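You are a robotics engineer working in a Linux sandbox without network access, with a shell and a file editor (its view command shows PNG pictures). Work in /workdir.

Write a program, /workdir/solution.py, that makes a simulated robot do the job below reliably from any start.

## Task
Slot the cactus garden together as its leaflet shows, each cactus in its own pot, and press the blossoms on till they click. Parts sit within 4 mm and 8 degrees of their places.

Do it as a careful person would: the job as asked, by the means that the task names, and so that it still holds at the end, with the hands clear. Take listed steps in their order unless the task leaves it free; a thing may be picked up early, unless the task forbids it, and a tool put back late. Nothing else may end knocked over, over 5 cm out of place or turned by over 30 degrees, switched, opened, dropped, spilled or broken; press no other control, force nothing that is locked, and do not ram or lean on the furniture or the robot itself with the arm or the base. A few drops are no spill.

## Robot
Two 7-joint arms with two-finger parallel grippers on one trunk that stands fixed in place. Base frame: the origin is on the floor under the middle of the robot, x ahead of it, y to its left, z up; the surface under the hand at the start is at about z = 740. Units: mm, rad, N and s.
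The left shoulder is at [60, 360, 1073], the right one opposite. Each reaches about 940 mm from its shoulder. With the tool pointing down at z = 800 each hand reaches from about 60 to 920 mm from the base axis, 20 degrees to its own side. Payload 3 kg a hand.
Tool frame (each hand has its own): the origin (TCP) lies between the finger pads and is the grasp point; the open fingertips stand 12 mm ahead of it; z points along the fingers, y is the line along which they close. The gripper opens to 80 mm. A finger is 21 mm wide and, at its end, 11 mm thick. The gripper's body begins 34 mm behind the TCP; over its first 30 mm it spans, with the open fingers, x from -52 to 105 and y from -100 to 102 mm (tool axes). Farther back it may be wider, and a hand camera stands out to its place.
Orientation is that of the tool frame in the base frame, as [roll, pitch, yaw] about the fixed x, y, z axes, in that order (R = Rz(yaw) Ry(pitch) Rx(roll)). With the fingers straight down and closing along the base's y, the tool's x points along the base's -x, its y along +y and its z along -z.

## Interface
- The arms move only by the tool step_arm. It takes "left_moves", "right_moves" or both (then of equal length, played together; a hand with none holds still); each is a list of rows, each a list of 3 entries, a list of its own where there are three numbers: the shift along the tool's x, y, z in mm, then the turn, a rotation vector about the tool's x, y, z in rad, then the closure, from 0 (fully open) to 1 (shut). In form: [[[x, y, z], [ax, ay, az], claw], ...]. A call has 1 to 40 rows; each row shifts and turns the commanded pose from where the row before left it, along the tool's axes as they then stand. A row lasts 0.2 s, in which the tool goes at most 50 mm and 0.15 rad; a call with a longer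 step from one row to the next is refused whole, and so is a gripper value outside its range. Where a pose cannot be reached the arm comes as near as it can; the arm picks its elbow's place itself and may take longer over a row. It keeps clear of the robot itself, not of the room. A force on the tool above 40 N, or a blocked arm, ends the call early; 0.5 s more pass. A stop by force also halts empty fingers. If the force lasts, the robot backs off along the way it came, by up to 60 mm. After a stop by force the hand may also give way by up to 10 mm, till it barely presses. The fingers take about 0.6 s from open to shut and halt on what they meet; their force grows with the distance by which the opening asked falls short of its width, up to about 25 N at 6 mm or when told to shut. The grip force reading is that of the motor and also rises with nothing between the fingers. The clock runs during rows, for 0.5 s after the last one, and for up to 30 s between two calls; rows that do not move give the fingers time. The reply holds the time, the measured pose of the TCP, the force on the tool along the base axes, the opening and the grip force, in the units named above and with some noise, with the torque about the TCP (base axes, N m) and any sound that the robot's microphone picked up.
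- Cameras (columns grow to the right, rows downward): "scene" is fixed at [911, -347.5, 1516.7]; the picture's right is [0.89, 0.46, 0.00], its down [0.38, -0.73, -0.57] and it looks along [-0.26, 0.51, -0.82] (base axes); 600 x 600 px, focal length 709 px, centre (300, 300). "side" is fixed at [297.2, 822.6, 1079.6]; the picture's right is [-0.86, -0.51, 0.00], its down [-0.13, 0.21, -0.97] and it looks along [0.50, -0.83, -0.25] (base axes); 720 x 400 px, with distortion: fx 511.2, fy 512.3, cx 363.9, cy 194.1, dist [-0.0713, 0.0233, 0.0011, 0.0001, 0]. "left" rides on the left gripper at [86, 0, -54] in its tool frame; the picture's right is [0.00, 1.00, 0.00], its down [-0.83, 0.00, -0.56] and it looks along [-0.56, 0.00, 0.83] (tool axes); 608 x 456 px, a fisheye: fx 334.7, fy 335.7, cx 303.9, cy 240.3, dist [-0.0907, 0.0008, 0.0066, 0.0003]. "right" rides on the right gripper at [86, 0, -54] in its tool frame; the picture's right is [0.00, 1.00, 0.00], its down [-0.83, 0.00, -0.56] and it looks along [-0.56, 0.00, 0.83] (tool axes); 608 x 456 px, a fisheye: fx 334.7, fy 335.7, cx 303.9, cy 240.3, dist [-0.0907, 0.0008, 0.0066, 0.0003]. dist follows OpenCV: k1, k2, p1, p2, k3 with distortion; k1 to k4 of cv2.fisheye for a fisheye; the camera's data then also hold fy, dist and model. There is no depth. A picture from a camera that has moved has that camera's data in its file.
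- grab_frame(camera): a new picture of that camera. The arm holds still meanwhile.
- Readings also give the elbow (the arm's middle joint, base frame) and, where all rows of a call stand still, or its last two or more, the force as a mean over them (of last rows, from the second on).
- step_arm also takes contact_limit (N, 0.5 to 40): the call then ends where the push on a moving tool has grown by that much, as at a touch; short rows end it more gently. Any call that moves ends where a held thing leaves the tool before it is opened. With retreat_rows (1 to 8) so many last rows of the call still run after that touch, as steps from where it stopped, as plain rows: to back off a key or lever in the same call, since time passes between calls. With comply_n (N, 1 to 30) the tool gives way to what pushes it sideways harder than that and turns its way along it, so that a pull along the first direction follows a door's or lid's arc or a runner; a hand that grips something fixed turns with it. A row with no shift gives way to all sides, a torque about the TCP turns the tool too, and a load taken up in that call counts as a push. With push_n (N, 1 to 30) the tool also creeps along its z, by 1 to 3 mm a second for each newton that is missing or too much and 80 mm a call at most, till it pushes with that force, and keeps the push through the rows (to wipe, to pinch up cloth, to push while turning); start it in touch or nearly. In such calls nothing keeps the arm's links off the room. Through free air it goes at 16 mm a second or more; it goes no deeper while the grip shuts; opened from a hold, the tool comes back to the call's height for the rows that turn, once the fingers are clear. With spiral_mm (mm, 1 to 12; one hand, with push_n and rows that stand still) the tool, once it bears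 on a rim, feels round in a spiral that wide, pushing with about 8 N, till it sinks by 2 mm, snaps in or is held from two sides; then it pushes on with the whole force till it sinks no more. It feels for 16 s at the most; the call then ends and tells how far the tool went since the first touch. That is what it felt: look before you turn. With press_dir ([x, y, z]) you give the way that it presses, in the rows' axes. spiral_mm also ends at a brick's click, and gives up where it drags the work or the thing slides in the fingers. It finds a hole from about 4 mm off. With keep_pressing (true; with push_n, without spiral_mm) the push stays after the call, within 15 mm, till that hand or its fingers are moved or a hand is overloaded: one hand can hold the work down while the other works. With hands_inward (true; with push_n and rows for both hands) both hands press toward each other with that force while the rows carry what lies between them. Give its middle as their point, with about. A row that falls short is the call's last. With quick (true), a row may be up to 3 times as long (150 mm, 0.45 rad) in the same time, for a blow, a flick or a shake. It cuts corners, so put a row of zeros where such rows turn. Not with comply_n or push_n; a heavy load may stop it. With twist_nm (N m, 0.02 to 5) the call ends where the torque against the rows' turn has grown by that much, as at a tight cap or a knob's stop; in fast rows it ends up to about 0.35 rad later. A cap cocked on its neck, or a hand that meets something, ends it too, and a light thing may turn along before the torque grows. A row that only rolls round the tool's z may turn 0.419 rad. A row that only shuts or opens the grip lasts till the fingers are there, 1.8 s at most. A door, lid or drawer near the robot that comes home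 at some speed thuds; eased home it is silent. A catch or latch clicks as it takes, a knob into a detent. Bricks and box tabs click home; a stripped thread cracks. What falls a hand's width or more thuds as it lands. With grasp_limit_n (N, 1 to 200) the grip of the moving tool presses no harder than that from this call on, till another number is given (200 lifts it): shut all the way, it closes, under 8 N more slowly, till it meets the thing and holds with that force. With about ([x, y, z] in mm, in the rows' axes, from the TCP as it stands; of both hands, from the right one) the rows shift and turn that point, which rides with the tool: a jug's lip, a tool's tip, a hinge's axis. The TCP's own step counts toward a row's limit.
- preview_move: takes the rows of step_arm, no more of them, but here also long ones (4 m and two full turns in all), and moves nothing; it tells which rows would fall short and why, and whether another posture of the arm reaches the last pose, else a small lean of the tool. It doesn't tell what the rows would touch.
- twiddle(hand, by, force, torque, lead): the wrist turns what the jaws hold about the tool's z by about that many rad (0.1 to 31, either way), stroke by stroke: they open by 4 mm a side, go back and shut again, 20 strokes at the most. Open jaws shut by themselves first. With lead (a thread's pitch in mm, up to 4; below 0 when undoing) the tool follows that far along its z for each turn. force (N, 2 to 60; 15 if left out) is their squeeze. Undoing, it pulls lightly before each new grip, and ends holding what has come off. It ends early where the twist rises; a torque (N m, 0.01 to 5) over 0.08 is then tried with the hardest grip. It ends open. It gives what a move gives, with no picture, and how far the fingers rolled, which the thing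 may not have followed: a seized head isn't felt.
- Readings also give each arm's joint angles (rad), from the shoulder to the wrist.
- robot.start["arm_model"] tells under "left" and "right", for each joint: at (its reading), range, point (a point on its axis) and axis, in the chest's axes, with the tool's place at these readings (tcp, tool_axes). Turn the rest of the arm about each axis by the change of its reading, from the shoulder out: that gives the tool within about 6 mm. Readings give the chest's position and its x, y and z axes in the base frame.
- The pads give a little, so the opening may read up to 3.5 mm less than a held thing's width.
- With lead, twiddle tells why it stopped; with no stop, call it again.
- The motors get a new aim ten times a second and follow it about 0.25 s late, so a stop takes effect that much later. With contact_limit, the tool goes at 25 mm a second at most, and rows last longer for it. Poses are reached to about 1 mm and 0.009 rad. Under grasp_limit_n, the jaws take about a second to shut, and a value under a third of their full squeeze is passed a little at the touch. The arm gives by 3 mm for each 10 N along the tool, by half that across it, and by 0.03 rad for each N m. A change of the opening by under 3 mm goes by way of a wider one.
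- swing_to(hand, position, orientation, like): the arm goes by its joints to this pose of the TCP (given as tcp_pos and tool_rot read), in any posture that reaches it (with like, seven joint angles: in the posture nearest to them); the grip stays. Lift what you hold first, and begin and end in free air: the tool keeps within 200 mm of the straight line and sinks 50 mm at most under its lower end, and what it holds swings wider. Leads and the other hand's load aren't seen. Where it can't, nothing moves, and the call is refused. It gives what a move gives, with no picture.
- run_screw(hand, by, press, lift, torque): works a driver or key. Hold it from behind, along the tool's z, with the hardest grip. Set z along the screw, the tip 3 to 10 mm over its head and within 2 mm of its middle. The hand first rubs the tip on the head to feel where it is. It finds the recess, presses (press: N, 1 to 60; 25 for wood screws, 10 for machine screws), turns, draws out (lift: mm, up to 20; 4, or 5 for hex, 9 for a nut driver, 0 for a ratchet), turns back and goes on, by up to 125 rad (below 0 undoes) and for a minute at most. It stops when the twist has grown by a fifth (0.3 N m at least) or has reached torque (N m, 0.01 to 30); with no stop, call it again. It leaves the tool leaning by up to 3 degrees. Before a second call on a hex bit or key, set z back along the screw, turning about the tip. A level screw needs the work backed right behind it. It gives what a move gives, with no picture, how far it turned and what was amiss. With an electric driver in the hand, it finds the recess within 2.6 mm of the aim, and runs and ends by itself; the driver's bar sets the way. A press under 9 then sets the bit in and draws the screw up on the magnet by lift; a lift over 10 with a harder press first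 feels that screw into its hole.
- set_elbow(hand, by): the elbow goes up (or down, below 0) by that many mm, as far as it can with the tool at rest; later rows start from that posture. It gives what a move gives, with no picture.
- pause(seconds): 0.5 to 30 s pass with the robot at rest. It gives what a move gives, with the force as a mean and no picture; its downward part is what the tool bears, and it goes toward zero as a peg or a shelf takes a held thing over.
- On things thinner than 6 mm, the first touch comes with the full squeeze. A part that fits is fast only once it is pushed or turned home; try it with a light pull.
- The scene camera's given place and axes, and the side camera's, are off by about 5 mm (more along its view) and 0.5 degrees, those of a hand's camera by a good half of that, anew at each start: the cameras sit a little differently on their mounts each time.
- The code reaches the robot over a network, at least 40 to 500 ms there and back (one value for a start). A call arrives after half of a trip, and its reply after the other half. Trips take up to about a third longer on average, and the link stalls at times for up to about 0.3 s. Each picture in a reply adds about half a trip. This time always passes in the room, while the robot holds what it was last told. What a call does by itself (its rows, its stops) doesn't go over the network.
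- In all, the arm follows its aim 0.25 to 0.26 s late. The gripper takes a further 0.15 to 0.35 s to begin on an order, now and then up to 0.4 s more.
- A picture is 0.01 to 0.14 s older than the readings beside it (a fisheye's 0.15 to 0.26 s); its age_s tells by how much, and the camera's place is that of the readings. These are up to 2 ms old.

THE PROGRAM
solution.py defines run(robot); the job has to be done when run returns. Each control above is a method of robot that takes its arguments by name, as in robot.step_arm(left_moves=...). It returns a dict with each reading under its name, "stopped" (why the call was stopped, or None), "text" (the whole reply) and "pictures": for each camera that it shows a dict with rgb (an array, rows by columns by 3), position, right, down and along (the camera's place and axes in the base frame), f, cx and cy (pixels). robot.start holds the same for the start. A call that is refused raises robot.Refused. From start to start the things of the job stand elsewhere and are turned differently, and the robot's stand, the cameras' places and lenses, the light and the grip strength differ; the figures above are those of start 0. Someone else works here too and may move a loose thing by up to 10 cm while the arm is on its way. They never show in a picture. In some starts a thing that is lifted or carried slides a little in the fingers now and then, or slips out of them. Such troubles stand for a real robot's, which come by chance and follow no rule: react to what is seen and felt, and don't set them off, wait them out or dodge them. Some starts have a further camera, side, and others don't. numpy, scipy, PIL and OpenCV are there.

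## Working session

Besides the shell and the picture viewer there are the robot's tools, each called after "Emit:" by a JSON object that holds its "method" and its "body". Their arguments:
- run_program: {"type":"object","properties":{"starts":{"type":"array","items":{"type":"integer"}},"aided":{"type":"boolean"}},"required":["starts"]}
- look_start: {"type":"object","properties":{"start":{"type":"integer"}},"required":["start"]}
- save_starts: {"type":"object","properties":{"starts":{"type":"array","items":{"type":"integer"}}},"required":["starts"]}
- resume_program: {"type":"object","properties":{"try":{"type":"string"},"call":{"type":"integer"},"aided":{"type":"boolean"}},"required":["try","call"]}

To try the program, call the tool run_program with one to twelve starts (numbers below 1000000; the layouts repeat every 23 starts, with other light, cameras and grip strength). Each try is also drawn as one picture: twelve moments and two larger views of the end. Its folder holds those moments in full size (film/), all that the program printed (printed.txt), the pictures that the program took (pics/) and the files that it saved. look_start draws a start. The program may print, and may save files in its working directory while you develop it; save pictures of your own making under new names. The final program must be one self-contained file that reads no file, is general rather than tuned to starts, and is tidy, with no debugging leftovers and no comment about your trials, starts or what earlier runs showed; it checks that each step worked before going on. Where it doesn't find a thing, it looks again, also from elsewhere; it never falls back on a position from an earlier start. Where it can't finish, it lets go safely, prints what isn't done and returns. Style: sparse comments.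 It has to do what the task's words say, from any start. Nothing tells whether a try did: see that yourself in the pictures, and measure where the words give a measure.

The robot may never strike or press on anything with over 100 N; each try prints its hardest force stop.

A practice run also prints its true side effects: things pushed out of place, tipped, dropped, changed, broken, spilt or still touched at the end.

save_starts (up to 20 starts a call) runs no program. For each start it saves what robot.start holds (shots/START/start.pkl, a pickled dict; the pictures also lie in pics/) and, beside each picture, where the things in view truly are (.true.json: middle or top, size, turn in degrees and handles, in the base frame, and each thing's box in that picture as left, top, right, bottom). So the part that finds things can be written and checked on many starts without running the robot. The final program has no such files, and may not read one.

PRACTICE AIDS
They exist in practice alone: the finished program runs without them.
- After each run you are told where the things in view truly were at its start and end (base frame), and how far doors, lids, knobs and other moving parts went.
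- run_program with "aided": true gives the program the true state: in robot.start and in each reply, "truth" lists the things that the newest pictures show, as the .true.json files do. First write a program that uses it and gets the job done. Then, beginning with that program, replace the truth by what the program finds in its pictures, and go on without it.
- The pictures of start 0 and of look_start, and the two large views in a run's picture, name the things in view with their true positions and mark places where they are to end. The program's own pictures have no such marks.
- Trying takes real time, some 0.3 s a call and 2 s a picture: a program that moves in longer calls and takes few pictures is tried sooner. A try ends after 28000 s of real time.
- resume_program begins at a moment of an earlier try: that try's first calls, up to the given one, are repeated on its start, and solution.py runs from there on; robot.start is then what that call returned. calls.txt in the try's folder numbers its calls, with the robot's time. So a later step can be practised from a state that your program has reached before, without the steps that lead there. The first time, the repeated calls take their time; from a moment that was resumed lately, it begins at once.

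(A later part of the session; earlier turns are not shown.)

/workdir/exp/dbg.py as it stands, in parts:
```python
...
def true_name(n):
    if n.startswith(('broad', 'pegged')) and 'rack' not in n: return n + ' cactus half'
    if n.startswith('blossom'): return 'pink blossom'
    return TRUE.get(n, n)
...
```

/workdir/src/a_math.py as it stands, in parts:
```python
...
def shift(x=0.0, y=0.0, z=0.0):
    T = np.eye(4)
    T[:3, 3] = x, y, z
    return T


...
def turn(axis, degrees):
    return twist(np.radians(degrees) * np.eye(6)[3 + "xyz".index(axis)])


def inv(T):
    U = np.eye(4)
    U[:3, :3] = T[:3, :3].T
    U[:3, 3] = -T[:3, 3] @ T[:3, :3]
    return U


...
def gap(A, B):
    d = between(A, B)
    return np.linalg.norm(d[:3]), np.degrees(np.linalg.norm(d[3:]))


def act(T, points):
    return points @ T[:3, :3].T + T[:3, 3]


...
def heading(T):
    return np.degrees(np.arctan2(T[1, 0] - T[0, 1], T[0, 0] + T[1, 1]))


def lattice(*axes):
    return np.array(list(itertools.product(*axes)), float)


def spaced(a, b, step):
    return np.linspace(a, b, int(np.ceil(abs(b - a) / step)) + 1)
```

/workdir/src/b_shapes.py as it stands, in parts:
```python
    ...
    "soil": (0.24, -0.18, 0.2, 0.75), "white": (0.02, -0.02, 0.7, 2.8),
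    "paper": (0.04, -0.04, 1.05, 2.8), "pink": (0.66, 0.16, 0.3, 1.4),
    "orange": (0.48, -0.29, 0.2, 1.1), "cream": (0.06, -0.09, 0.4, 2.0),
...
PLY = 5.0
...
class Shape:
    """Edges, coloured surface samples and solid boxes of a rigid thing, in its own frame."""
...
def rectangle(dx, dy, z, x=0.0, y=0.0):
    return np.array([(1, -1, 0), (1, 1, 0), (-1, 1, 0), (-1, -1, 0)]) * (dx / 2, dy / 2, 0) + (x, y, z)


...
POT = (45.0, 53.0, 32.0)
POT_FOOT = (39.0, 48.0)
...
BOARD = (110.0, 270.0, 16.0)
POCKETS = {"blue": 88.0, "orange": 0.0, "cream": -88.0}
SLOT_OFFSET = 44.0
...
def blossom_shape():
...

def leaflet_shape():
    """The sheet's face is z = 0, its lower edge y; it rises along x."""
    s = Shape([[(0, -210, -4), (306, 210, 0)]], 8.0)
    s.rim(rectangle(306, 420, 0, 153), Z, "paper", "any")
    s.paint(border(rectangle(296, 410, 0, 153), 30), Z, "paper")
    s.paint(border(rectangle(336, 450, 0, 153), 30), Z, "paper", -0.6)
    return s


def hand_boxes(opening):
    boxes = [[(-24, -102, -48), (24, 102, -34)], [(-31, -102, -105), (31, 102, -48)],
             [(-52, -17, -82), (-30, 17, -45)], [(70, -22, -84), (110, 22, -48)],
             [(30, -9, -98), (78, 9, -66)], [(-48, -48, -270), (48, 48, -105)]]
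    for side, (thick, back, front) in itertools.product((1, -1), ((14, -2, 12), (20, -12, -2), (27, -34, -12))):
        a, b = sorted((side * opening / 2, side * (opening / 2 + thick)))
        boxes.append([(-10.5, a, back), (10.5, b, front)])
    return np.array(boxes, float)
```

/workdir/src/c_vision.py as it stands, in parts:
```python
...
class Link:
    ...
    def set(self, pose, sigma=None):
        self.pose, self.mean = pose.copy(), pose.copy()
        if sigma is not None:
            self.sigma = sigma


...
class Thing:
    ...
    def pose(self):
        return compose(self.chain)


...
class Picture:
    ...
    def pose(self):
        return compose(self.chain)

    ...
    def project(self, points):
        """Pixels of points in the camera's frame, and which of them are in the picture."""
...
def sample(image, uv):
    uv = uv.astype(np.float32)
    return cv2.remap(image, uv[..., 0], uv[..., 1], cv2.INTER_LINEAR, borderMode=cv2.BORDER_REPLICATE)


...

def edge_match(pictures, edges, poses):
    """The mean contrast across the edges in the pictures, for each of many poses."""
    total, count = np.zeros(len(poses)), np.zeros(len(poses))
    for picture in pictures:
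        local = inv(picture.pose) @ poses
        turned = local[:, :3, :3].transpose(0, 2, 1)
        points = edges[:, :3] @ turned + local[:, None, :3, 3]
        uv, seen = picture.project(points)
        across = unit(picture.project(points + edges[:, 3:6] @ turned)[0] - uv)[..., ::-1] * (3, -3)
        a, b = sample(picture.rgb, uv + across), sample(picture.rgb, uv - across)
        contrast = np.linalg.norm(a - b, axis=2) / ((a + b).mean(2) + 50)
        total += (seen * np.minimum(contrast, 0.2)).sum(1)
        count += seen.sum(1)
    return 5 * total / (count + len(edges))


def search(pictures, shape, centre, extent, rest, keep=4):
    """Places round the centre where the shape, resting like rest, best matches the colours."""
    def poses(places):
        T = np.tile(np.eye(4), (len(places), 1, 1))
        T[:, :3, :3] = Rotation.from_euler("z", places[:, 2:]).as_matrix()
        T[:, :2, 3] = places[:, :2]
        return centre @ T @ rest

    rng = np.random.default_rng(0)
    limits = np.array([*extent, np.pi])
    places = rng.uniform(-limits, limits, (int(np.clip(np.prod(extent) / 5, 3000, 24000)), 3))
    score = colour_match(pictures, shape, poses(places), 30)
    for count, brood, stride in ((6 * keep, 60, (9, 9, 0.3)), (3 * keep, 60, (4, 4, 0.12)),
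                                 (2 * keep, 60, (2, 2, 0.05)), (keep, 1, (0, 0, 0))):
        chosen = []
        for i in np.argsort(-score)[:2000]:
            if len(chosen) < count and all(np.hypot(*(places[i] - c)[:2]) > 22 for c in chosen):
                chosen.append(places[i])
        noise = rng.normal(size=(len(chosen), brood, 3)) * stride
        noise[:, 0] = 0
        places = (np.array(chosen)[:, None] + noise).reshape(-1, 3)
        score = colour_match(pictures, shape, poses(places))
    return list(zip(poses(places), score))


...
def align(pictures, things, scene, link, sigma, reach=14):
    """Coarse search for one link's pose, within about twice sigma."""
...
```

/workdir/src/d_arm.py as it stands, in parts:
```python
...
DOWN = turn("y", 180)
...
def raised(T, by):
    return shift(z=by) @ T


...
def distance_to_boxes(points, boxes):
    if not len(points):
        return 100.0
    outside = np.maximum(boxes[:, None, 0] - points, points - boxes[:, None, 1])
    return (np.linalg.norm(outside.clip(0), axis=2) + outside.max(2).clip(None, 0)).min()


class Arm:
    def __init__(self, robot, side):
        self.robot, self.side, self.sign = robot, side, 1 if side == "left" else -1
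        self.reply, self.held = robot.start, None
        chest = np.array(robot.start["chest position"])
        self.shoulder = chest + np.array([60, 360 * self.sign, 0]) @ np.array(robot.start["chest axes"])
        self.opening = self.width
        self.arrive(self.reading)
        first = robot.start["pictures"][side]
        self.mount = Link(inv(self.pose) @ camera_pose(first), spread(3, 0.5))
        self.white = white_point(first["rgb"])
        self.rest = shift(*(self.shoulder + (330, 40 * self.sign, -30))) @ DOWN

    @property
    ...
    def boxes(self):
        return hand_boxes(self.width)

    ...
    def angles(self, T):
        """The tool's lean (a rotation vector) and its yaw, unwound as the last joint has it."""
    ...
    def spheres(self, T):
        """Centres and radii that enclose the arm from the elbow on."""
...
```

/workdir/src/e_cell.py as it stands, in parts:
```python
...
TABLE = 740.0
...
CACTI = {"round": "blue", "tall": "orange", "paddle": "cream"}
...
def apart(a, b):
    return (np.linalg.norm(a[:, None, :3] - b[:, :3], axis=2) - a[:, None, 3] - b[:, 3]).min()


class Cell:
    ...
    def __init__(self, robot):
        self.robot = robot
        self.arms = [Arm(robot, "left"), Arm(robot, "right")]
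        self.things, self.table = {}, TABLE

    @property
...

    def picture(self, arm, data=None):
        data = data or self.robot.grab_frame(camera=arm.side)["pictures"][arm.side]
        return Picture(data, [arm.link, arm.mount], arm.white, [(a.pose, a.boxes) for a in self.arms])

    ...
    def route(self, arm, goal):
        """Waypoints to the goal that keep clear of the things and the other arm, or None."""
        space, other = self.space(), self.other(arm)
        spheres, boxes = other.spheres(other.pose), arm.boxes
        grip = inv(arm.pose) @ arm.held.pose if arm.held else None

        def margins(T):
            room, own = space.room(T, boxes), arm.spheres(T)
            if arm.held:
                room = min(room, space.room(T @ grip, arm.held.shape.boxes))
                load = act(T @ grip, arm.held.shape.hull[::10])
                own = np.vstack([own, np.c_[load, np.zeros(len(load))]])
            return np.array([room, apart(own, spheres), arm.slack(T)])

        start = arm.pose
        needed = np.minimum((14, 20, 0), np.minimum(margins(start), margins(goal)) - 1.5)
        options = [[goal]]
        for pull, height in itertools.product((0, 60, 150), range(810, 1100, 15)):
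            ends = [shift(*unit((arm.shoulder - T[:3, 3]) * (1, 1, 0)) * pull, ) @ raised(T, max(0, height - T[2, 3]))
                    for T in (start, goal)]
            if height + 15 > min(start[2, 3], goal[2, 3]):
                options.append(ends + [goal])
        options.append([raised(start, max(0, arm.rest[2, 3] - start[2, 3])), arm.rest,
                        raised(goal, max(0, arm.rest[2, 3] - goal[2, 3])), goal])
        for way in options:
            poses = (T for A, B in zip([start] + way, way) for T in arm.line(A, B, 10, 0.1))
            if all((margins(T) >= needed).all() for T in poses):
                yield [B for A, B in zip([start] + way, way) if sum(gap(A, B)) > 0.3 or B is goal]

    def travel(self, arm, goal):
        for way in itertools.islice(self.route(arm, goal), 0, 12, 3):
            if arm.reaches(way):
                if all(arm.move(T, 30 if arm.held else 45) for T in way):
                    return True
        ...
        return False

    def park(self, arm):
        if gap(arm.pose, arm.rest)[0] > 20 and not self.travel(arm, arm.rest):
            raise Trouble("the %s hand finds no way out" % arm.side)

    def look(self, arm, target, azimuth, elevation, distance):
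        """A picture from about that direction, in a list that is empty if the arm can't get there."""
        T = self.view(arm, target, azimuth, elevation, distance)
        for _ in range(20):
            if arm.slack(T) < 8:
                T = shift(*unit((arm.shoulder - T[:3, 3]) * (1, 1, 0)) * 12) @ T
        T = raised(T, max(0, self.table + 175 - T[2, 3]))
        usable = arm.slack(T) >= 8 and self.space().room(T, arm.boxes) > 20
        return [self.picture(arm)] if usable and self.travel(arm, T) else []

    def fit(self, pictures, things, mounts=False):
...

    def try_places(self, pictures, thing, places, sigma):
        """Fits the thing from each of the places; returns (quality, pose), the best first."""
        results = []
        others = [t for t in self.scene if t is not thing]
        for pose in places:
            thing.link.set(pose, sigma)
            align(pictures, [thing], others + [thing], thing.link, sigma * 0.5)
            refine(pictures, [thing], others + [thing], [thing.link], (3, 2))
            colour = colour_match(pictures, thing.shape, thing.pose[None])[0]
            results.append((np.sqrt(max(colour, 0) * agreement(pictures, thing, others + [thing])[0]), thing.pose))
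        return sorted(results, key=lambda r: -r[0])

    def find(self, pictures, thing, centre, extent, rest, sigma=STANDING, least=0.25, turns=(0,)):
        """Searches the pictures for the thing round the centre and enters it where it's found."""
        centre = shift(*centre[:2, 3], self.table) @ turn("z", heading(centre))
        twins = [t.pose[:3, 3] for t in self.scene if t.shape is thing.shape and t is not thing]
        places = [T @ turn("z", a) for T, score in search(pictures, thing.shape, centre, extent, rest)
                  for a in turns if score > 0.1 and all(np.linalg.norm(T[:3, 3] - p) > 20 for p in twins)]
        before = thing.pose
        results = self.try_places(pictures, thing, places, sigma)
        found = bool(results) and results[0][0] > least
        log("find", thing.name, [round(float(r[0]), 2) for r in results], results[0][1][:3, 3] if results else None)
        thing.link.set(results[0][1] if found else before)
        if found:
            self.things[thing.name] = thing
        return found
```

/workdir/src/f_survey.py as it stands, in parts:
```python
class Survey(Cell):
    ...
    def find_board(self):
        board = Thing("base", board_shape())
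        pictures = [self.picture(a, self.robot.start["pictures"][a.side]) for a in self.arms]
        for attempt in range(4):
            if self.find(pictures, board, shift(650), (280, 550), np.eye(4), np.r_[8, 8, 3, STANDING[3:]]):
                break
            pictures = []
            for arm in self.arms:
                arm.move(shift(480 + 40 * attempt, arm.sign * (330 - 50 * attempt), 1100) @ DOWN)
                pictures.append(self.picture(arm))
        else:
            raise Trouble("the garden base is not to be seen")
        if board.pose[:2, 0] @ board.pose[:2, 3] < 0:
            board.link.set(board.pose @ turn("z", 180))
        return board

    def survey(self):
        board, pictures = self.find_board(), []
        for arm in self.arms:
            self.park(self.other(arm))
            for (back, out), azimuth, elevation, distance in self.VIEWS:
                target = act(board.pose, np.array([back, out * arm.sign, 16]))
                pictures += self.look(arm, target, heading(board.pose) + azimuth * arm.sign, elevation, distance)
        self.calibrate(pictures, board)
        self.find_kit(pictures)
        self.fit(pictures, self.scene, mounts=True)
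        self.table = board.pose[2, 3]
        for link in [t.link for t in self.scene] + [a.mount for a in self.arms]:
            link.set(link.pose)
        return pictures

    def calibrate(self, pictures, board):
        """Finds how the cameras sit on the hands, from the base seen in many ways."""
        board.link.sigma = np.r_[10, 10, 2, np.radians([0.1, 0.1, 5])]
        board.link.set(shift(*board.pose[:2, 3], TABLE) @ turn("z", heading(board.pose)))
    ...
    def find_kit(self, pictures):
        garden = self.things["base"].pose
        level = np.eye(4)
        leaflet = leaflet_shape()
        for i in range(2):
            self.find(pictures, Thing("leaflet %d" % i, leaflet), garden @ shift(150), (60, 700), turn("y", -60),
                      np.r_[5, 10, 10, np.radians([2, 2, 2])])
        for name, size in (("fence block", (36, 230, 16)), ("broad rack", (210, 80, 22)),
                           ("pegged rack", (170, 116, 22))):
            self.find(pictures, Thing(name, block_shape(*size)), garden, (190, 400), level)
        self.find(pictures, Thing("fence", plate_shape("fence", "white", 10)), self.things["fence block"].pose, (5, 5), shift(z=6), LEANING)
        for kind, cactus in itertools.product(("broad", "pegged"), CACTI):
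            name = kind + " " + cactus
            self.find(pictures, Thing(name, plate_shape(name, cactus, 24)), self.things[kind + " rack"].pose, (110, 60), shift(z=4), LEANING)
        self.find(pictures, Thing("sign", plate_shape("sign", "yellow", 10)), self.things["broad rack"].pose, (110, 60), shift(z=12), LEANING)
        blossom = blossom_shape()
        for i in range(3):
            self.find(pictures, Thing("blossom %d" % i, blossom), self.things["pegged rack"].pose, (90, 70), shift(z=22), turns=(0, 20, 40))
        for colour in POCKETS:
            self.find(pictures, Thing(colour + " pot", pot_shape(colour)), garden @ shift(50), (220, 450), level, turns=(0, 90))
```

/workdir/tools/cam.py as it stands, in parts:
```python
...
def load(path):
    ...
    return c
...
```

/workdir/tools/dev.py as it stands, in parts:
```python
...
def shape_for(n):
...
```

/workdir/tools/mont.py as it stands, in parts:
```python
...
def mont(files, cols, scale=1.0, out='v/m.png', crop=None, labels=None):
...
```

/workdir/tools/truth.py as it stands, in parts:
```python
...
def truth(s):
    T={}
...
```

View /workdir/v/a.png

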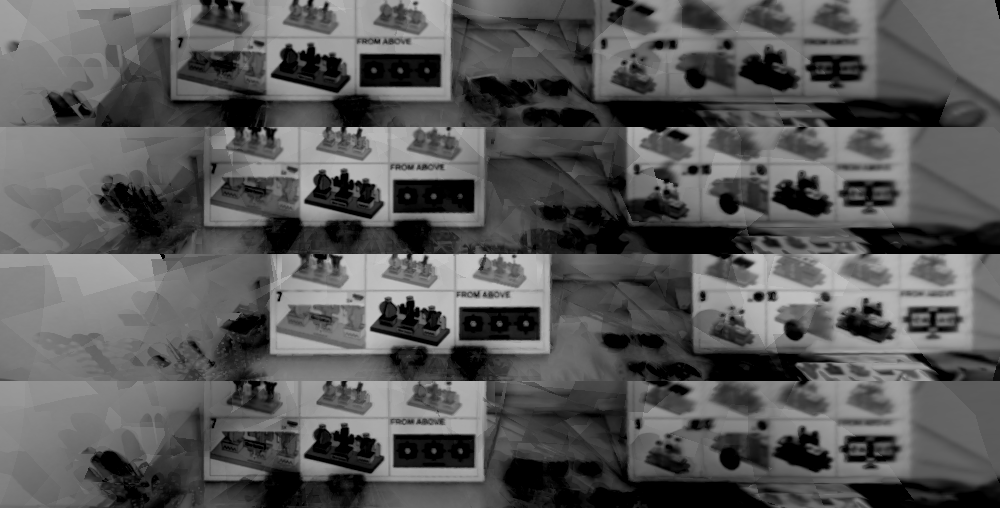

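```bash
cd /workdir && python3 - <<'EOF'
s=open('src/c_vision.py').read()
a=s.index('def edge_match'); b=s.index('def search(')
s=s[:a]+'''def brighter(pictures, inside, outside, poses):
    """How much brighter the inside points look than their partners, for each of many poses."""
    total, count = np.zeros(len(poses)), np.zeros(len(poses))
    for picture in pictures:
        local = inv(picture.pose) @ poses
        (a, seen), (b, _) = (picture.project(points @ local[:, :3, :3].transpose(0, 2, 1) + local[:, None, :3, 3])
                             for points in (inside, outside))
        total += (seen * np.clip(sample(picture.light, a) - sample(picture.light, b), -0.3, 0.3)).sum(1)
        count += seen.sum(1)
    return total / (count + len(inside) / 2) / 0.3


'''+s[b:]
open('src/c_vision.py','w').write(s)
s=open('src/b_shapes.py').read()
a=s.index('def leaflet_shape'); b=s.index('def hand_boxes')
s=s[:a]+'''def leaflet_shape():
    """The sheet lies in z = 0 and rises along x from its lower edge; its stand is a wedge."""
    s = Shape([[(0, -210, -4), (306, 210, 0)]], 6.0)
    sides = lattice(spaced(0, 300, 12), (-210, 210), spaced(-270, 0, 12))
    s.hull = np.vstack([s.hull, sides[(sides[:, 2] > -1.75 * sides[:, 0]) & (sides[:, 2] > 0.58 * sides[:, 0] - 240)]])
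    return s


'''+s[b:]
s=s.replace('''    "paper": (0.04, -0.04, 1.05, 2.8), "pink": (0.66, 0.16, 0.3, 1.4),''','''    "pink": (0.66, 0.16, 0.3, 1.4),''')
open('src/b_shapes.py','w').write(s)

s=open('src/d_arm.py').read()
s=s.replace('''        self.rest = shift(*(self.shoulder + (330, 40 * self.sign, -30))) @ DOWN
''','')
open('src/d_arm.py','w').write(s)

s=open('src/e_cell.py').read()
s=s.replace('''        self.things, self.table = {}, TABLE
''','''        self.things, self.table, self.wall = {}, TABLE, shift(2000)
''')
s=s.replace('''    def picture(self, arm''','''    def wall_room(self, spheres):
        return -(act(inv(self.wall), spheres[:, :3])[:, 0] + spheres[:, 3]).max()

    def rest(self, arm):
        """A place for the idle hand, before its own shoulder or as near to that as the wall allows."""
        for angle in range(10, -60, -5):
            T = shift(*arm.shoulder) @ turn("z", angle * arm.sign) @ shift(330, 0, -30) @ DOWN
            if self.wall_room(arm.spheres(T)) > 70:
                break
        return T

    def picture(self, arm''')
s=s.replace("return np.array([room, apart(own, spheres), arm.slack(T)])","return np.array([room, apart(own, spheres), self.wall_room(own), arm.slack(T)])")
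s=s.replace("np.minimum((14, 20, 0),","np.minimum((14, 20, 30, 0),")
s=s.replace('''        options.append([raised(start, max(0, arm.rest[2, 3] - start[2, 3])), arm.rest,
                        raised(goal, max(0, arm.rest[2, 3] - goal[2, 3])), goal])
''','''        rest = self.rest(arm)
        options.append([raised(start, max(0, rest[2, 3] - start[2, 3])), rest,
                        raised(goal, max(0, rest[2, 3] - goal[2, 3])), goal])
''')
s=s.replace("* pull, )","* pull)")
s=s.replace("if gap(arm.pose, arm.rest)[0] > 20 and not self.travel(arm, arm.rest):","if gap(arm.pose, self.rest(arm))[0] > 20 and not self.travel(arm, self.rest(arm)):")
s=s.replace('''        usable = arm.slack(T) >= 8 and self.space().room(T, arm.boxes) > 20
''','''        usable = arm.slack(T) >= 8 and min(self.space().room(T, arm.boxes), self.wall_room(arm.spheres(T))) > 25
''')
s=s.replace('''            align(pictures, [thing], others + [thing], thing.link, sigma * 0.5)
''','''            if np.ptp(thing.shape.hull, axis=0).max() > 150:
                align(pictures, [thing], others + [thing], thing.link, sigma * (1.5, 1.5, 0.5, 0.1, 0.1, 0.4), 30)
            align(pictures, [thing], others + [thing], thing.link, sigma * 0.5)
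''')
s=s.replace('''        places = [T @ turn("z", a) for T, score in search(pictures, thing.shape, centre, extent, rest)
                  for a in turns if score > 0.1 and all(np.linalg.norm(T[:3, 3] - p) > 20 for p in twins)]
''','''        hits = [(T, score) for T, score in search(pictures, thing.shape, centre, extent, rest)
                if score > 0.1 and all(np.linalg.norm(T[:3, 3] - p) > 20 for p in twins)]
        places = [T @ turn("z", a) for T, score in hits for a in turns if score > 0.6 * hits[0][1]]
''')
s=s.replace('''        log("find", thing.name, [round(float(r[0]), 2) for r in results], results[0][1][:3, 3] if results else None)
''','''        if not found or results[0][0] < 0.4: log("find", thing.name, [round(float(r[0]), 2) for r in results], results[0][1][:3, 3] if results else None)
''')
open('src/e_cell.py','w').write(s)

s=open('src/f_survey.py').read()
s=s.replace('''            board.link.set(board.pose @ turn("z", 180))
        return board
''','''            board.link.set(board.pose @ turn("z", 180))
        self.find_leaflets(pictures, board)
        return board

    def find_leaflets(self, pictures, board):
        """The leaflets stand in a row behind the base, with the wall right behind them."""
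        along, up = spaced(-200, 200, 16), spaced(20, 130, 8)
        inside, outside = (np.vstack([lattice([d], along, [0]), lattice(up, [d - 210, 210 - d], [0])]) for d in (4, -5))
        garden, lean = shift(*board.pose[:2, 3], self.table + 4) @ turn("z", heading(board.pose)), turn("y", -60)
        rows = np.array([garden @ turn("z", a) @ shift(x) for a, x in lattice(spaced(-8, 8, 0.7), spaced(110, 190, 2))])
        row = rows[brighter(pictures, inside[:len(along)], outside[:len(along)], rows @ lean).argmax()]
        offsets = spaced(-800, 800, 3)
        poses = np.array([row @ shift(y=y) @ lean for y in offsets])
        score = brighter(pictures, inside, outside, poses)
        for i in range(2):
            best = score.argmax()
            log("leaflet", poses[best][:3, 3], heading(row), score[best])
            self.things["leaflet %d" % i] = Thing("leaflet", leaflet_shape(), poses[best])
            score[np.abs(offsets - offsets[best]) < 420] = -1
        self.wall = row @ shift(195)
''')
a=s.index("        leaflet = leaflet_shape()"); b=s.index('        for name, size in (("fence block"')
s=s[:a]+s[b:]
s=s.replace('''        self.find_kit(pictures)
        self.fit(pictures, self.scene, mounts=True)
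''','''        self.find_leaflets(pictures, board)
        self.find_kit(pictures)
        self.fit(pictures, [t for t in self.scene if len(t.shape.edges)], mounts=True)
''')
s=s.replace(", turns=(0, 20, 40))",", turns=(0, 30))")
open('src/f_survey.py','w').write(s)
EOF
cat > src/g_jobs.py <<'EOF'
# ---------------------------------------------------------------- the leaflet's steps


class Job:
    """One part to be put in one place.

    seat: its pose on the host when done; depth: how far it slides in;
    grasps: hand poses on the part, each with the width between the pads and a cost;
    endings: poses on the seat at which it may be let go, each with a cost."""

    def __init__(self, part, host, seat, depth, grasps, turns=(0, 180), endings=((np.eye(4), 0),), guide=None):
        self.part, self.host, self.seat, self.depth = part, host, seat, depth
        self.grasps, self.turns, self.endings, self.guide = grasps, turns, endings, guide


def grasps_on(height, width, yaws, tilts, cost=0.0):
    return [(shift(z=height) @ turn("z", yaw) @ turn("y", tilt) @ DOWN, width, cost + abs(tilt) / 10)
            for yaw in yaws for tilt in tilts]


def height_of(thing):
    return thing.shape.boxes[:, 1, 2].max()


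TILTS = (0, 8, -8, 15, -15, 22, -22, 30, -30)
SLOT_DEPTH, POCKET_DEPTH, TAB, PEG = 10.0, 6.0, 24.0, 9.0


def fence_job(things):
    seat = shift(SLOT_OFFSET, 0, BOARD[2] - SLOT_DEPTH)
    return Job(things["fence"], things["base"], seat, SLOT_DEPTH, grasps_on(43, PLY, (90, -90), TILTS))


def pot_job(things, colour):
    seat = shift(0, POCKETS[colour], BOARD[2] - POCKET_DEPTH)
    grasps = grasps_on(POT[2] - 4, POT[1], (0, 180), TILTS) + grasps_on(POT[2], POT[1], (0, 180), TILTS, 1)
    endings = [(np.eye(4), 0)] + [
        (shift(y=side * POT_FOOT[1] / 2) @ turn("x", -side * roll) @ shift(y=-side * POT_FOOT[1] / 2), 2 + roll / 3)
        for roll in (5, 9, 13) for side in (1, -1)]
    return Job(things[colour + " pot"], things["base"], seat, POCKET_DEPTH, grasps, endings=endings)


def broad_job(things, cactus):
    part = things["broad " + cactus]
    grasps = grasps_on(height_of(part) - 16, PLY, (90, -90), TILTS)
    grasps += grasps_on(height_of(part) - 9, PLY, (90, -90), TILTS, 1.5)
    return Job(part, things[CACTI[cactus] + " pot"], shift(z=POT[2] - TAB), TAB, grasps)


def pegged_job(things, cactus):
    part, broad = things["pegged " + cactus], things["broad " + cactus]
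    grasps = grasps_on(height_of(part) - 9, PLY, (90, -90), TILTS)
    endings = [(shift(z=early), early / 10) for early in (12, 15, 18, 21)]
    return Job(part, things[CACTI[cactus] + " pot"], shift(z=POT[2] - TAB) @ turn("z", 90), height_of(broad),
               grasps, endings=endings, guide=broad)


def blossom_job(things, name, cactus):
    host = things["pegged " + cactus]
    seat = shift(z=height_of(host) - PEG) @ turn("z", 90)
    grasps = grasps_on(14, 22, range(30, 360, 60), TILTS[:7])
    return Job(things[name], host, seat, PEG, grasps, range(0, 360, 60))


def sign_job(things):
    seat = shift(-SLOT_OFFSET, 0, BOARD[2] - SLOT_DEPTH)
    grasps = [(shift(z=28) @ turn("y", -tilt) @ turn("z", yaw) @ DOWN, 66, tilt / 20)
              for tilt in range(30, 66, 3) for yaw in (0, 180)]
    return Job(things["sign"], things["base"], seat, SLOT_DEPTH, grasps, (0,))


class Plan:
    def __init__(self, arm, grasp, width, seat, ending, cost, room):
        self.arm, self.grasp, self.width, self.seat, self.ending, self.cost = arm, grasp, width, seat, ending, cost
        self.room = room


def plan_for(cell, job, arms=None):
    """The best hand, grasp and way of letting go for a job, or None."""
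    space, best = cell.space(job.part), None

    def rating(arm, T, opening, rise):
        slack = min(arm.slack(T), arm.slack(raised(T, rise)) + 4)
        if slack < 0 or cell.wall_room(arm.spheres(T)) < 15:
            return np.inf, 0
        room = min(space.room(raised(T, h), hand_boxes(opening)) for h in (0, 12, 25, 45))
        return (np.inf if room < 1.5 else 20 / min(room, 12) + 20 / (min(slack, 40) + 5)), room

    for arm, (grasp, width, cost) in itertools.product(arms or cell.arms, job.grasps):
        if distance_to_boxes(act(inv(grasp), job.part.shape.hull), hand_boxes(80)[:6]) < 3:
            continue
        c, room0 = rating(arm, job.part.pose @ grasp, min(width + 12, 80), 60)
        cost += c
        for angle, (ending, extra) in itertools.product(job.turns, job.endings):
            if cost + extra < (best.cost if best else np.inf):
                seat = job.seat @ turn("z", angle)
                opening = min(80, width + 8 + 1.3 * gap(ending, np.eye(4))[1])
                c, room1 = rating(arm, job.host.pose @ seat @ ending @ grasp, opening, job.depth + 25)
                total = cost + extra + c
                if total < (best.cost if best else np.inf):
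                    best = Plan(arm, grasp, width, seat, ending, total, (room0, room1))
    return best


EOF
cat > tools/offline.py <<'EOF'
exec(open('/workdir/tools/dev.py').read())
class Fake:
    def __init__(s,n): s.start=pickle.load(open(f'/workdir/shots/{n}/start.pkl','rb'))
def fake_cell(n, cls=None):
    c=(cls or Survey)(Fake(n)); T={}
    for t in truth(n): T.setdefault(t['name'],[]).append(t)
    def P(t):
        lean=t['tilt']
        return shift(*t['centre'])@turn('z',t['yaw']+90)@turn('y',lean if 'pegged tall' in t['name'] else 0)@shift(z=-t['size'][2]/2)
    for name in ['base','fence','sign']+[k+' '+x for k in ('broad','pegged') for x in CACTI]+[x+' pot' for x in POCKETS]:
        if true_name(name) in T: c.things[name]=Thing(name,shape_for(name),P(T[true_name(name)][0]))
        else: print('missing',name)
    sh=blossom_shape()
    for i,t in enumerate(T['pink blossom']): c.things['blossom %d'%i]=Thing('blossom %d'%i,sh,P(t)@turn('z',-90))
    c.things['fence block']=Thing('fence block',shape_for('fence block'),c.things['fence'].pose@shift(z=-6))
    c.things['broad rack']=Thing('broad rack',shape_for('broad rack'),c.things['broad paddle'].pose@shift(-25,0,-4))
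    c.things['pegged rack']=Thing('pegged rack',shape_for('pegged rack'),c.things['pegged paddle'].pose@turn('z',-90)@shift(-50,0,-4))
    pics=[c.picture(a,c.robot.start['pictures'][a.side]) for a in c.arms]
    c.find_leaflets(pics,c.things['base'])
    return c
def describe(p,job):
    if p is None: return 'NONE'
    T=job.host.pose@p.seat@p.ending@p.grasp
    return '%s t%d y%d e%d/%d r%d,%d c%.0f'%(p.arm.side[0],np.degrees(np.linalg.norm(p.arm.angles(T)[0])),p.arm.angles(T)[1],gap(p.ending,np.eye(4))[1],p.ending[2,3],*p.room,p.cost)
EOF
cat > /tmp/t5.py <<'EOF'
exec(open('/workdir/tools/offline.py').read())
lf=[]
def log(*a): lf.append('%s %.1f %.2f'%(np.round(a[1][:2]),a[2],a[3]))
for n in map(int,sys.argv[1:]):
    lf.clear(); c=fake_cell(n); th=c.things; t0=time.time()
    jobs=[lambda:fence_job(th)]+[lambda x=x:pot_job(th,x) for x in ('blue','cream','orange')]+[lambda x=x:broad_job(th,x) for x in ('tall','paddle','round')]+[lambda x=x:pegged_job(th,x) for x in ('tall','paddle','round')]+[lambda i=i,x=x:blossom_job(th,'blossom %d'%i,x) for i,x in enumerate(CACTI)]+[lambda:sign_job(th)]
    out=[]
    for j in jobs:
        j=j(); p=plan_for(c,j)
        if p is None or p.cost>11 or len(sys.argv)==2: out.append(j.part.name+': '+describe(p,j))
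        j.part.link.set(j.host.pose@j.seat)
    print(n,lf,'%.0fs'%(time.time()-t0),' | '.join(out),flush=True)
EOF
(python3 /tmp/t5.py $(seq 0 11) > /tmp/o1.txt 2>&1 & python3 /tmp/t5.py $(seq 12 22) > /tmp/o2.txt 2>&1; wait); cat /tmp/o1.txt /tmp/o2.txt
```

```text
0 ['[ 841. -501.] -0.3 0.60', '[845. 128.] -0.3 0.39'] 6s cream pot: NONE | blossom 0: l t0 y-90 e0/0 r2,4 c15 | blossom 1: l t0 y-90 e0/0 r2,8 c13 | blossom 2: r t0 y89 e0/0 r2,7 c13 | sign: l t50 y-180 e0/0 r4,3 c15
1 ['[847.  34.] -0.3 0.55', '[ 843. -601.] -0.3 0.43'] 6s blue pot: NONE | cream pot: l t17 y1 e9/3 r10,8 c13 | orange pot: NONE | blossom 0: l t0 y-90 e0/0 r2,4 c16 | blossom 1: r t0 y89 e0/0 r2,8 c13 | blossom 2: r t0 y89 e0/0 r2,7 c13 | sign: l t53 y-179 e0/0 r3,2 c16
2 ['[851. -12.] 0.3 0.71', '[ 855. -659.] 0.3 0.51'] 5s blue pot: NONE | orange pot: NONE | blossom 0: r t0 y89 e0/0 r2,4 c16 | blossom 1: r t0 y89 e0/0 r2,8 c13 | blossom 2: r t0 y89 e0/0 r2,7 c13 | sign: r t50 y180 e0/0 r3,3 c15
3 ['[847.  83.] 1.5 0.59', '[ 864. -573.] 1.5 0.20'] 6s blue pot: NONE | blossom 0: l t0 y-93 e0/0 r2,4 c16 | blossom 1: r t0 y86 e0/0 r2,8 c14 | blossom 2: r t0 y86 e0/0 r2,7 c13 | sign: l t50 y-183 e0/0 r3,3 c16
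4 ['[851. -14.] -2.1 0.48', '[ 828. -633.] -2.1 0.27'] 6s cream pot: r t15 y1 e4/2 r4,9 c14 | orange pot: NONE | blossom 0: r t0 y90 e0/0 r2,4 c15 | blossom 1: r t0 y90 e0/0 r2,8 c13 | blossom 2: r t0 y90 e0/0 r2,7 c13 | sign: r t50 y180 e0/0 r4,3 c15
5 ['[847.  36.] 0.3 0.71', '[ 851. -605.] 0.3 0.65'] 4s blue pot: NONE | orange pot: NONE | blossom 0: NONE | blossom 1: r t0 y89 e0/0 r2,8 c13 | blossom 2: r t0 y89 e0/0 r2,7 c13 | sign: l t50 y-180 e0/0 r4,3 c15
6 ['[ 860. -514.] 0.7 0.55', '[853. 136.] 0.7 0.46'] 6s blue pot: NONE | cream pot: l t8 y1 e9/3 r17,9 c11 | blossom 0: l t0 y-89 e0/0 r2,4 c15 | blossom 1: l t0 y-89 e0/0 r2,8 c13 | blossom 2: r t0 y90 e0/0 r2,7 c13 | sign: l t50 y-179 e0/0 r3,3 c17
7 ['[844. -17.] -0.0 0.73', '[ 844. -652.] -0.0 0.36'] 5s blue pot: r t9 y0 e4/2 r9,6 c12 | cream pot: r t17 y2 e9/3 r8,5 c16 | orange pot: NONE | blossom 0: r t0 y90 e0/0 r2,4 c16 | blossom 1: r t0 y90 e0/0 r2,8 c13 | blossom 2: r t0 y90 e0/0 r2,7 c13 | sign: l t50 y-179 e0/0 r4,3 c15
8 ['[848.  -2.] -0.7 0.44', '[ 840. -649.] -0.7 0.21'] 5s blue pot: NONE | cream pot: r t15 y1 e4/2 r4,7 c15 | blossom 0: r t0 y90 e0/0 r2,4 c16 | blossom 1: r t0 y90 e0/0 r2,8 c13 | blossom 2: r t0 y90 e0/0 r2,7 c13 | sign: r t50 y180 e0/0 r3,3 c15
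9 ['[849. -17.] 0.7 0.57', '[ 856. -656.] 0.7 0.48'] 5s blue pot: NONE | orange pot: l t7 y0 e0/0 r3,11 c11 | blossom 0: r t0 y90 e0/0 r2,4 c15 | blossom 1: NONE | blossom 2: r t0 y90 e0/0 r2,7 c13 | sign: r t50 y181 e0/0 r3,3 c16
10 ['[ 680. -121.] 44.7 0.61', '[1124. -570.] 44.7 0.42'] 7s blue pot: NONE | cream pot: r t15 y45 e13/5 r8,5 c15 | blossom 0: r t0 y134 e0/0 r2,4 c15 | blossom 1: r t0 y-45 e0/0 r2,8 c13 | blossom 2: r t0 y-45 e0/0 r2,7 c13 | sign: NONE
11 ['[850. -17.] 0.3 0.55', '[ 853. -671.] 0.3 0.21'] 6s blue pot: NONE | cream pot: l t17 y3 e9/3 r8,8 c14 | orange pot: NONE | blossom 0: r t0 y91 e0/0 r2,4 c15 | blossom 1: r t0 y91 e0/0 r2,8 c13 | blossom 2: r t0 y91 e0/0 r2,7 c13 | sign: r t50 y181 e0/0 r3,3 c16
12 ['[851.  84.] 0.3 0.59', '[ 855. -614.] 0.3 0.45'] 7s cream pot: l t19 y1 e13/5 r10,4 c16 | blossom 0: l t0 y-90 e0/0 r2,4 c15 | blossom 1: r t0 y89 e0/0 r2,8 c13 | blossom 2: r t0 y89 e0/0 r2,7 c13 | sign: r t50 y180 e0/0 r3,3 c16
13 ['[845.  36.] 1.7 0.46', '[ 864. -617.] 1.7 0.35'] 6s blue pot: r t15 y1 e13/5 r14,5 c14 | cream pot: NONE | orange pot: NONE | blossom 0: l t0 y-88 e0/0 r2,4 c15 | blossom 1: r t0 y91 e0/0 r2,8 c13 | blossom 2: r t0 y91 e0/0 r2,7 c13 | sign: r t50 y181 e0/0 r3,3 c15
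14 ['[ 851. -558.] -0.3 0.50', '[854.  83.] -0.3 0.48'] 5s blue pot: NONE | cream pot: l t12 y-1 e9/3 r9,6 c13 | blossom 0: l t0 y-92 e0/0 r2,4 c15 | blossom 1: r t0 y87 e0/0 r2,8 c13 | blossom 2: r t0 y87 e0/0 r2,7 c13 | sign: l t50 y-182 e0/0 r3,3 c15
15 ['[850. -18.] -0.1 0.60', '[ 849. -654.] -0.1 0.44'] 5s blue pot: NONE | blossom 0: r t0 y92 e0/0 r2,4 c15 | blossom 1: r t0 y92 e0/0 r2,8 c13 | blossom 2: r t0 y92 e0/0 r2,7 c13 | sign: r t50 y183 e0/0 r3,3 c16
16 ['[845.  30.] 1.0 0.63', '[ 856. -602.] 1.0 0.31'] 5s blue pot: NONE | orange pot: l t0 y0 e0/0 r1,8 c15 | blossom 0: NONE | blossom 1: r t0 y89 e0/0 r2,8 c14 | blossom 2: r t0 y89 e0/0 r2,7 c13 | sign: r t50 y179 e0/0 r3,3 c16
17 ['[857. 159.] -0.3 0.52', '[ 853. -560.] -0.3 0.37'] 5s blue pot: NONE | orange pot: NONE | pegged round: r t21 y0 e0/21 r25,5 c11 | blossom 0: l t0 y-90 e0/0 r2,4 c15 | blossom 1: r t0 y89 e0/0 r2,8 c14 | blossom 2: r t0 y89 e0/0 r2,7 c13 | sign: l t53 y-180 e0/0 r3,2 c16
18 ['[852. -15.] -2.0 0.49', '[ 829. -647.] -2.0 0.39'] 6s blue pot: r t15 y179 e13/5 r9,3 c18 | blossom 0: r t0 y88 e0/0 r2,4 c16 | blossom 1: r t0 y88 e0/0 r2,8 c13 | blossom 2: r t0 y88 e0/0 r2,7 c13 | sign: r t50 y179 e0/0 r4,3 c15
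19 ['[845.  83.] 0.4 0.62', '[ 850. -552.] 0.4 0.32'] 6s blue pot: NONE | cream pot: l t12 y-1 e9/3 r2,8 c18 | orange pot: NONE | blossom 0: l t0 y-92 e0/0 r2,4 c15 | blossom 1: r t0 y87 e0/0 r2,8 c13 | blossom 2: r t0 y87 e0/0 r2,7 c13 | sign: l t50 y-182 e0/0 r3,3 c16
20 ['[848. -19.] 1.0 0.60', '[ 860. -678.] 1.0 0.32'] 6s blue pot: r t12 y0 e13/5 r2,4 c24 | orange pot: NONE | blossom 0: r t0 y89 e0/0 r2,4 c16 | blossom 1: r t0 y89 e0/0 r2,8 c13 | blossom 2: r t0 y89 e0/0 r2,7 c13 | sign: l t50 y-180 e0/0 r3,3 c15
21 ['[850.  86.] -1.0 0.59', '[ 839. -543.] -1.0 0.27'] 6s blue pot: l t19 y-3 e13/5 r5,4 c20 | blossom 0: l t0 y-92 e0/0 r2,4 c15 | blossom 1: l t0 y-92 e0/0 r2,8 c13 | blossom 2: r t0 y87 e0/0 r2,7 c13 | sign: l t50 y-182 e0/0 r3,3 c16
22 ['[848. -15.] 1.2 0.62', '[ 862. -671.] 1.2 0.33'] 6s orange pot: NONE | blossom 0: r t0 y85 e0/0 r2,4 c16 | blossom 1: r t0 y85 e0/0 r2,8 c13 | blossom 2: r t0 y85 e0/0 r2,7 c13 | sign: r t50 y176 e0/0 r4,3 c15
```

```bash
cd /workdir && cat > /tmp/t6.py <<'EOF'
exec(open('/workdir/tools/offline.py').read())
def log(*a): pass
ims=[]
for n in range(23):
    c=fake_cell(n); th=c.things
    G=inv(shift(*th['base'].pose[:3,3])@turn('z',45 if n==10 else 0))
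    im=np.full((200,370,3),255,np.uint8)
    def px(P): 
        q=act(G,P); return np.c_[185-q[:,1]*.5,125-q[:,0]*.5].astype(np.int32)
    for name,t in th.items():
        col={'blue pot':(255,0,0),'orange pot':(0,120,255),'cream pot':(0,200,200)}.get(name,(0,140,0) if name.split()[-1] in CACTI else (150,150,150))
        h=cv2.convexHull(px(act(t.pose,t.shape.hull)))
        cv2.polylines(im,[h],True,col,2 if 'pot' in name else 1)
    for a in c.arms:
        ang=np.linspace(-1.5,1.5,200)
        cv2.polylines(im,[px(a.shoulder+800*np.c_[np.cos(ang),np.sin(ang),0*ang])],False,(0,0,255) if a.sign>0 else (200,0,200),1)
    cv2.putText(im,str(n),(3,15),0,.6,(0,0,0),2); cv2.rectangle(im,(0,0),(369,199),(0,0,0),1)
    ims.append(im)
mont(ims,4,1,'v/a.png')
EOF
python3 /tmp/t6.py
```

```text
(no output)
```

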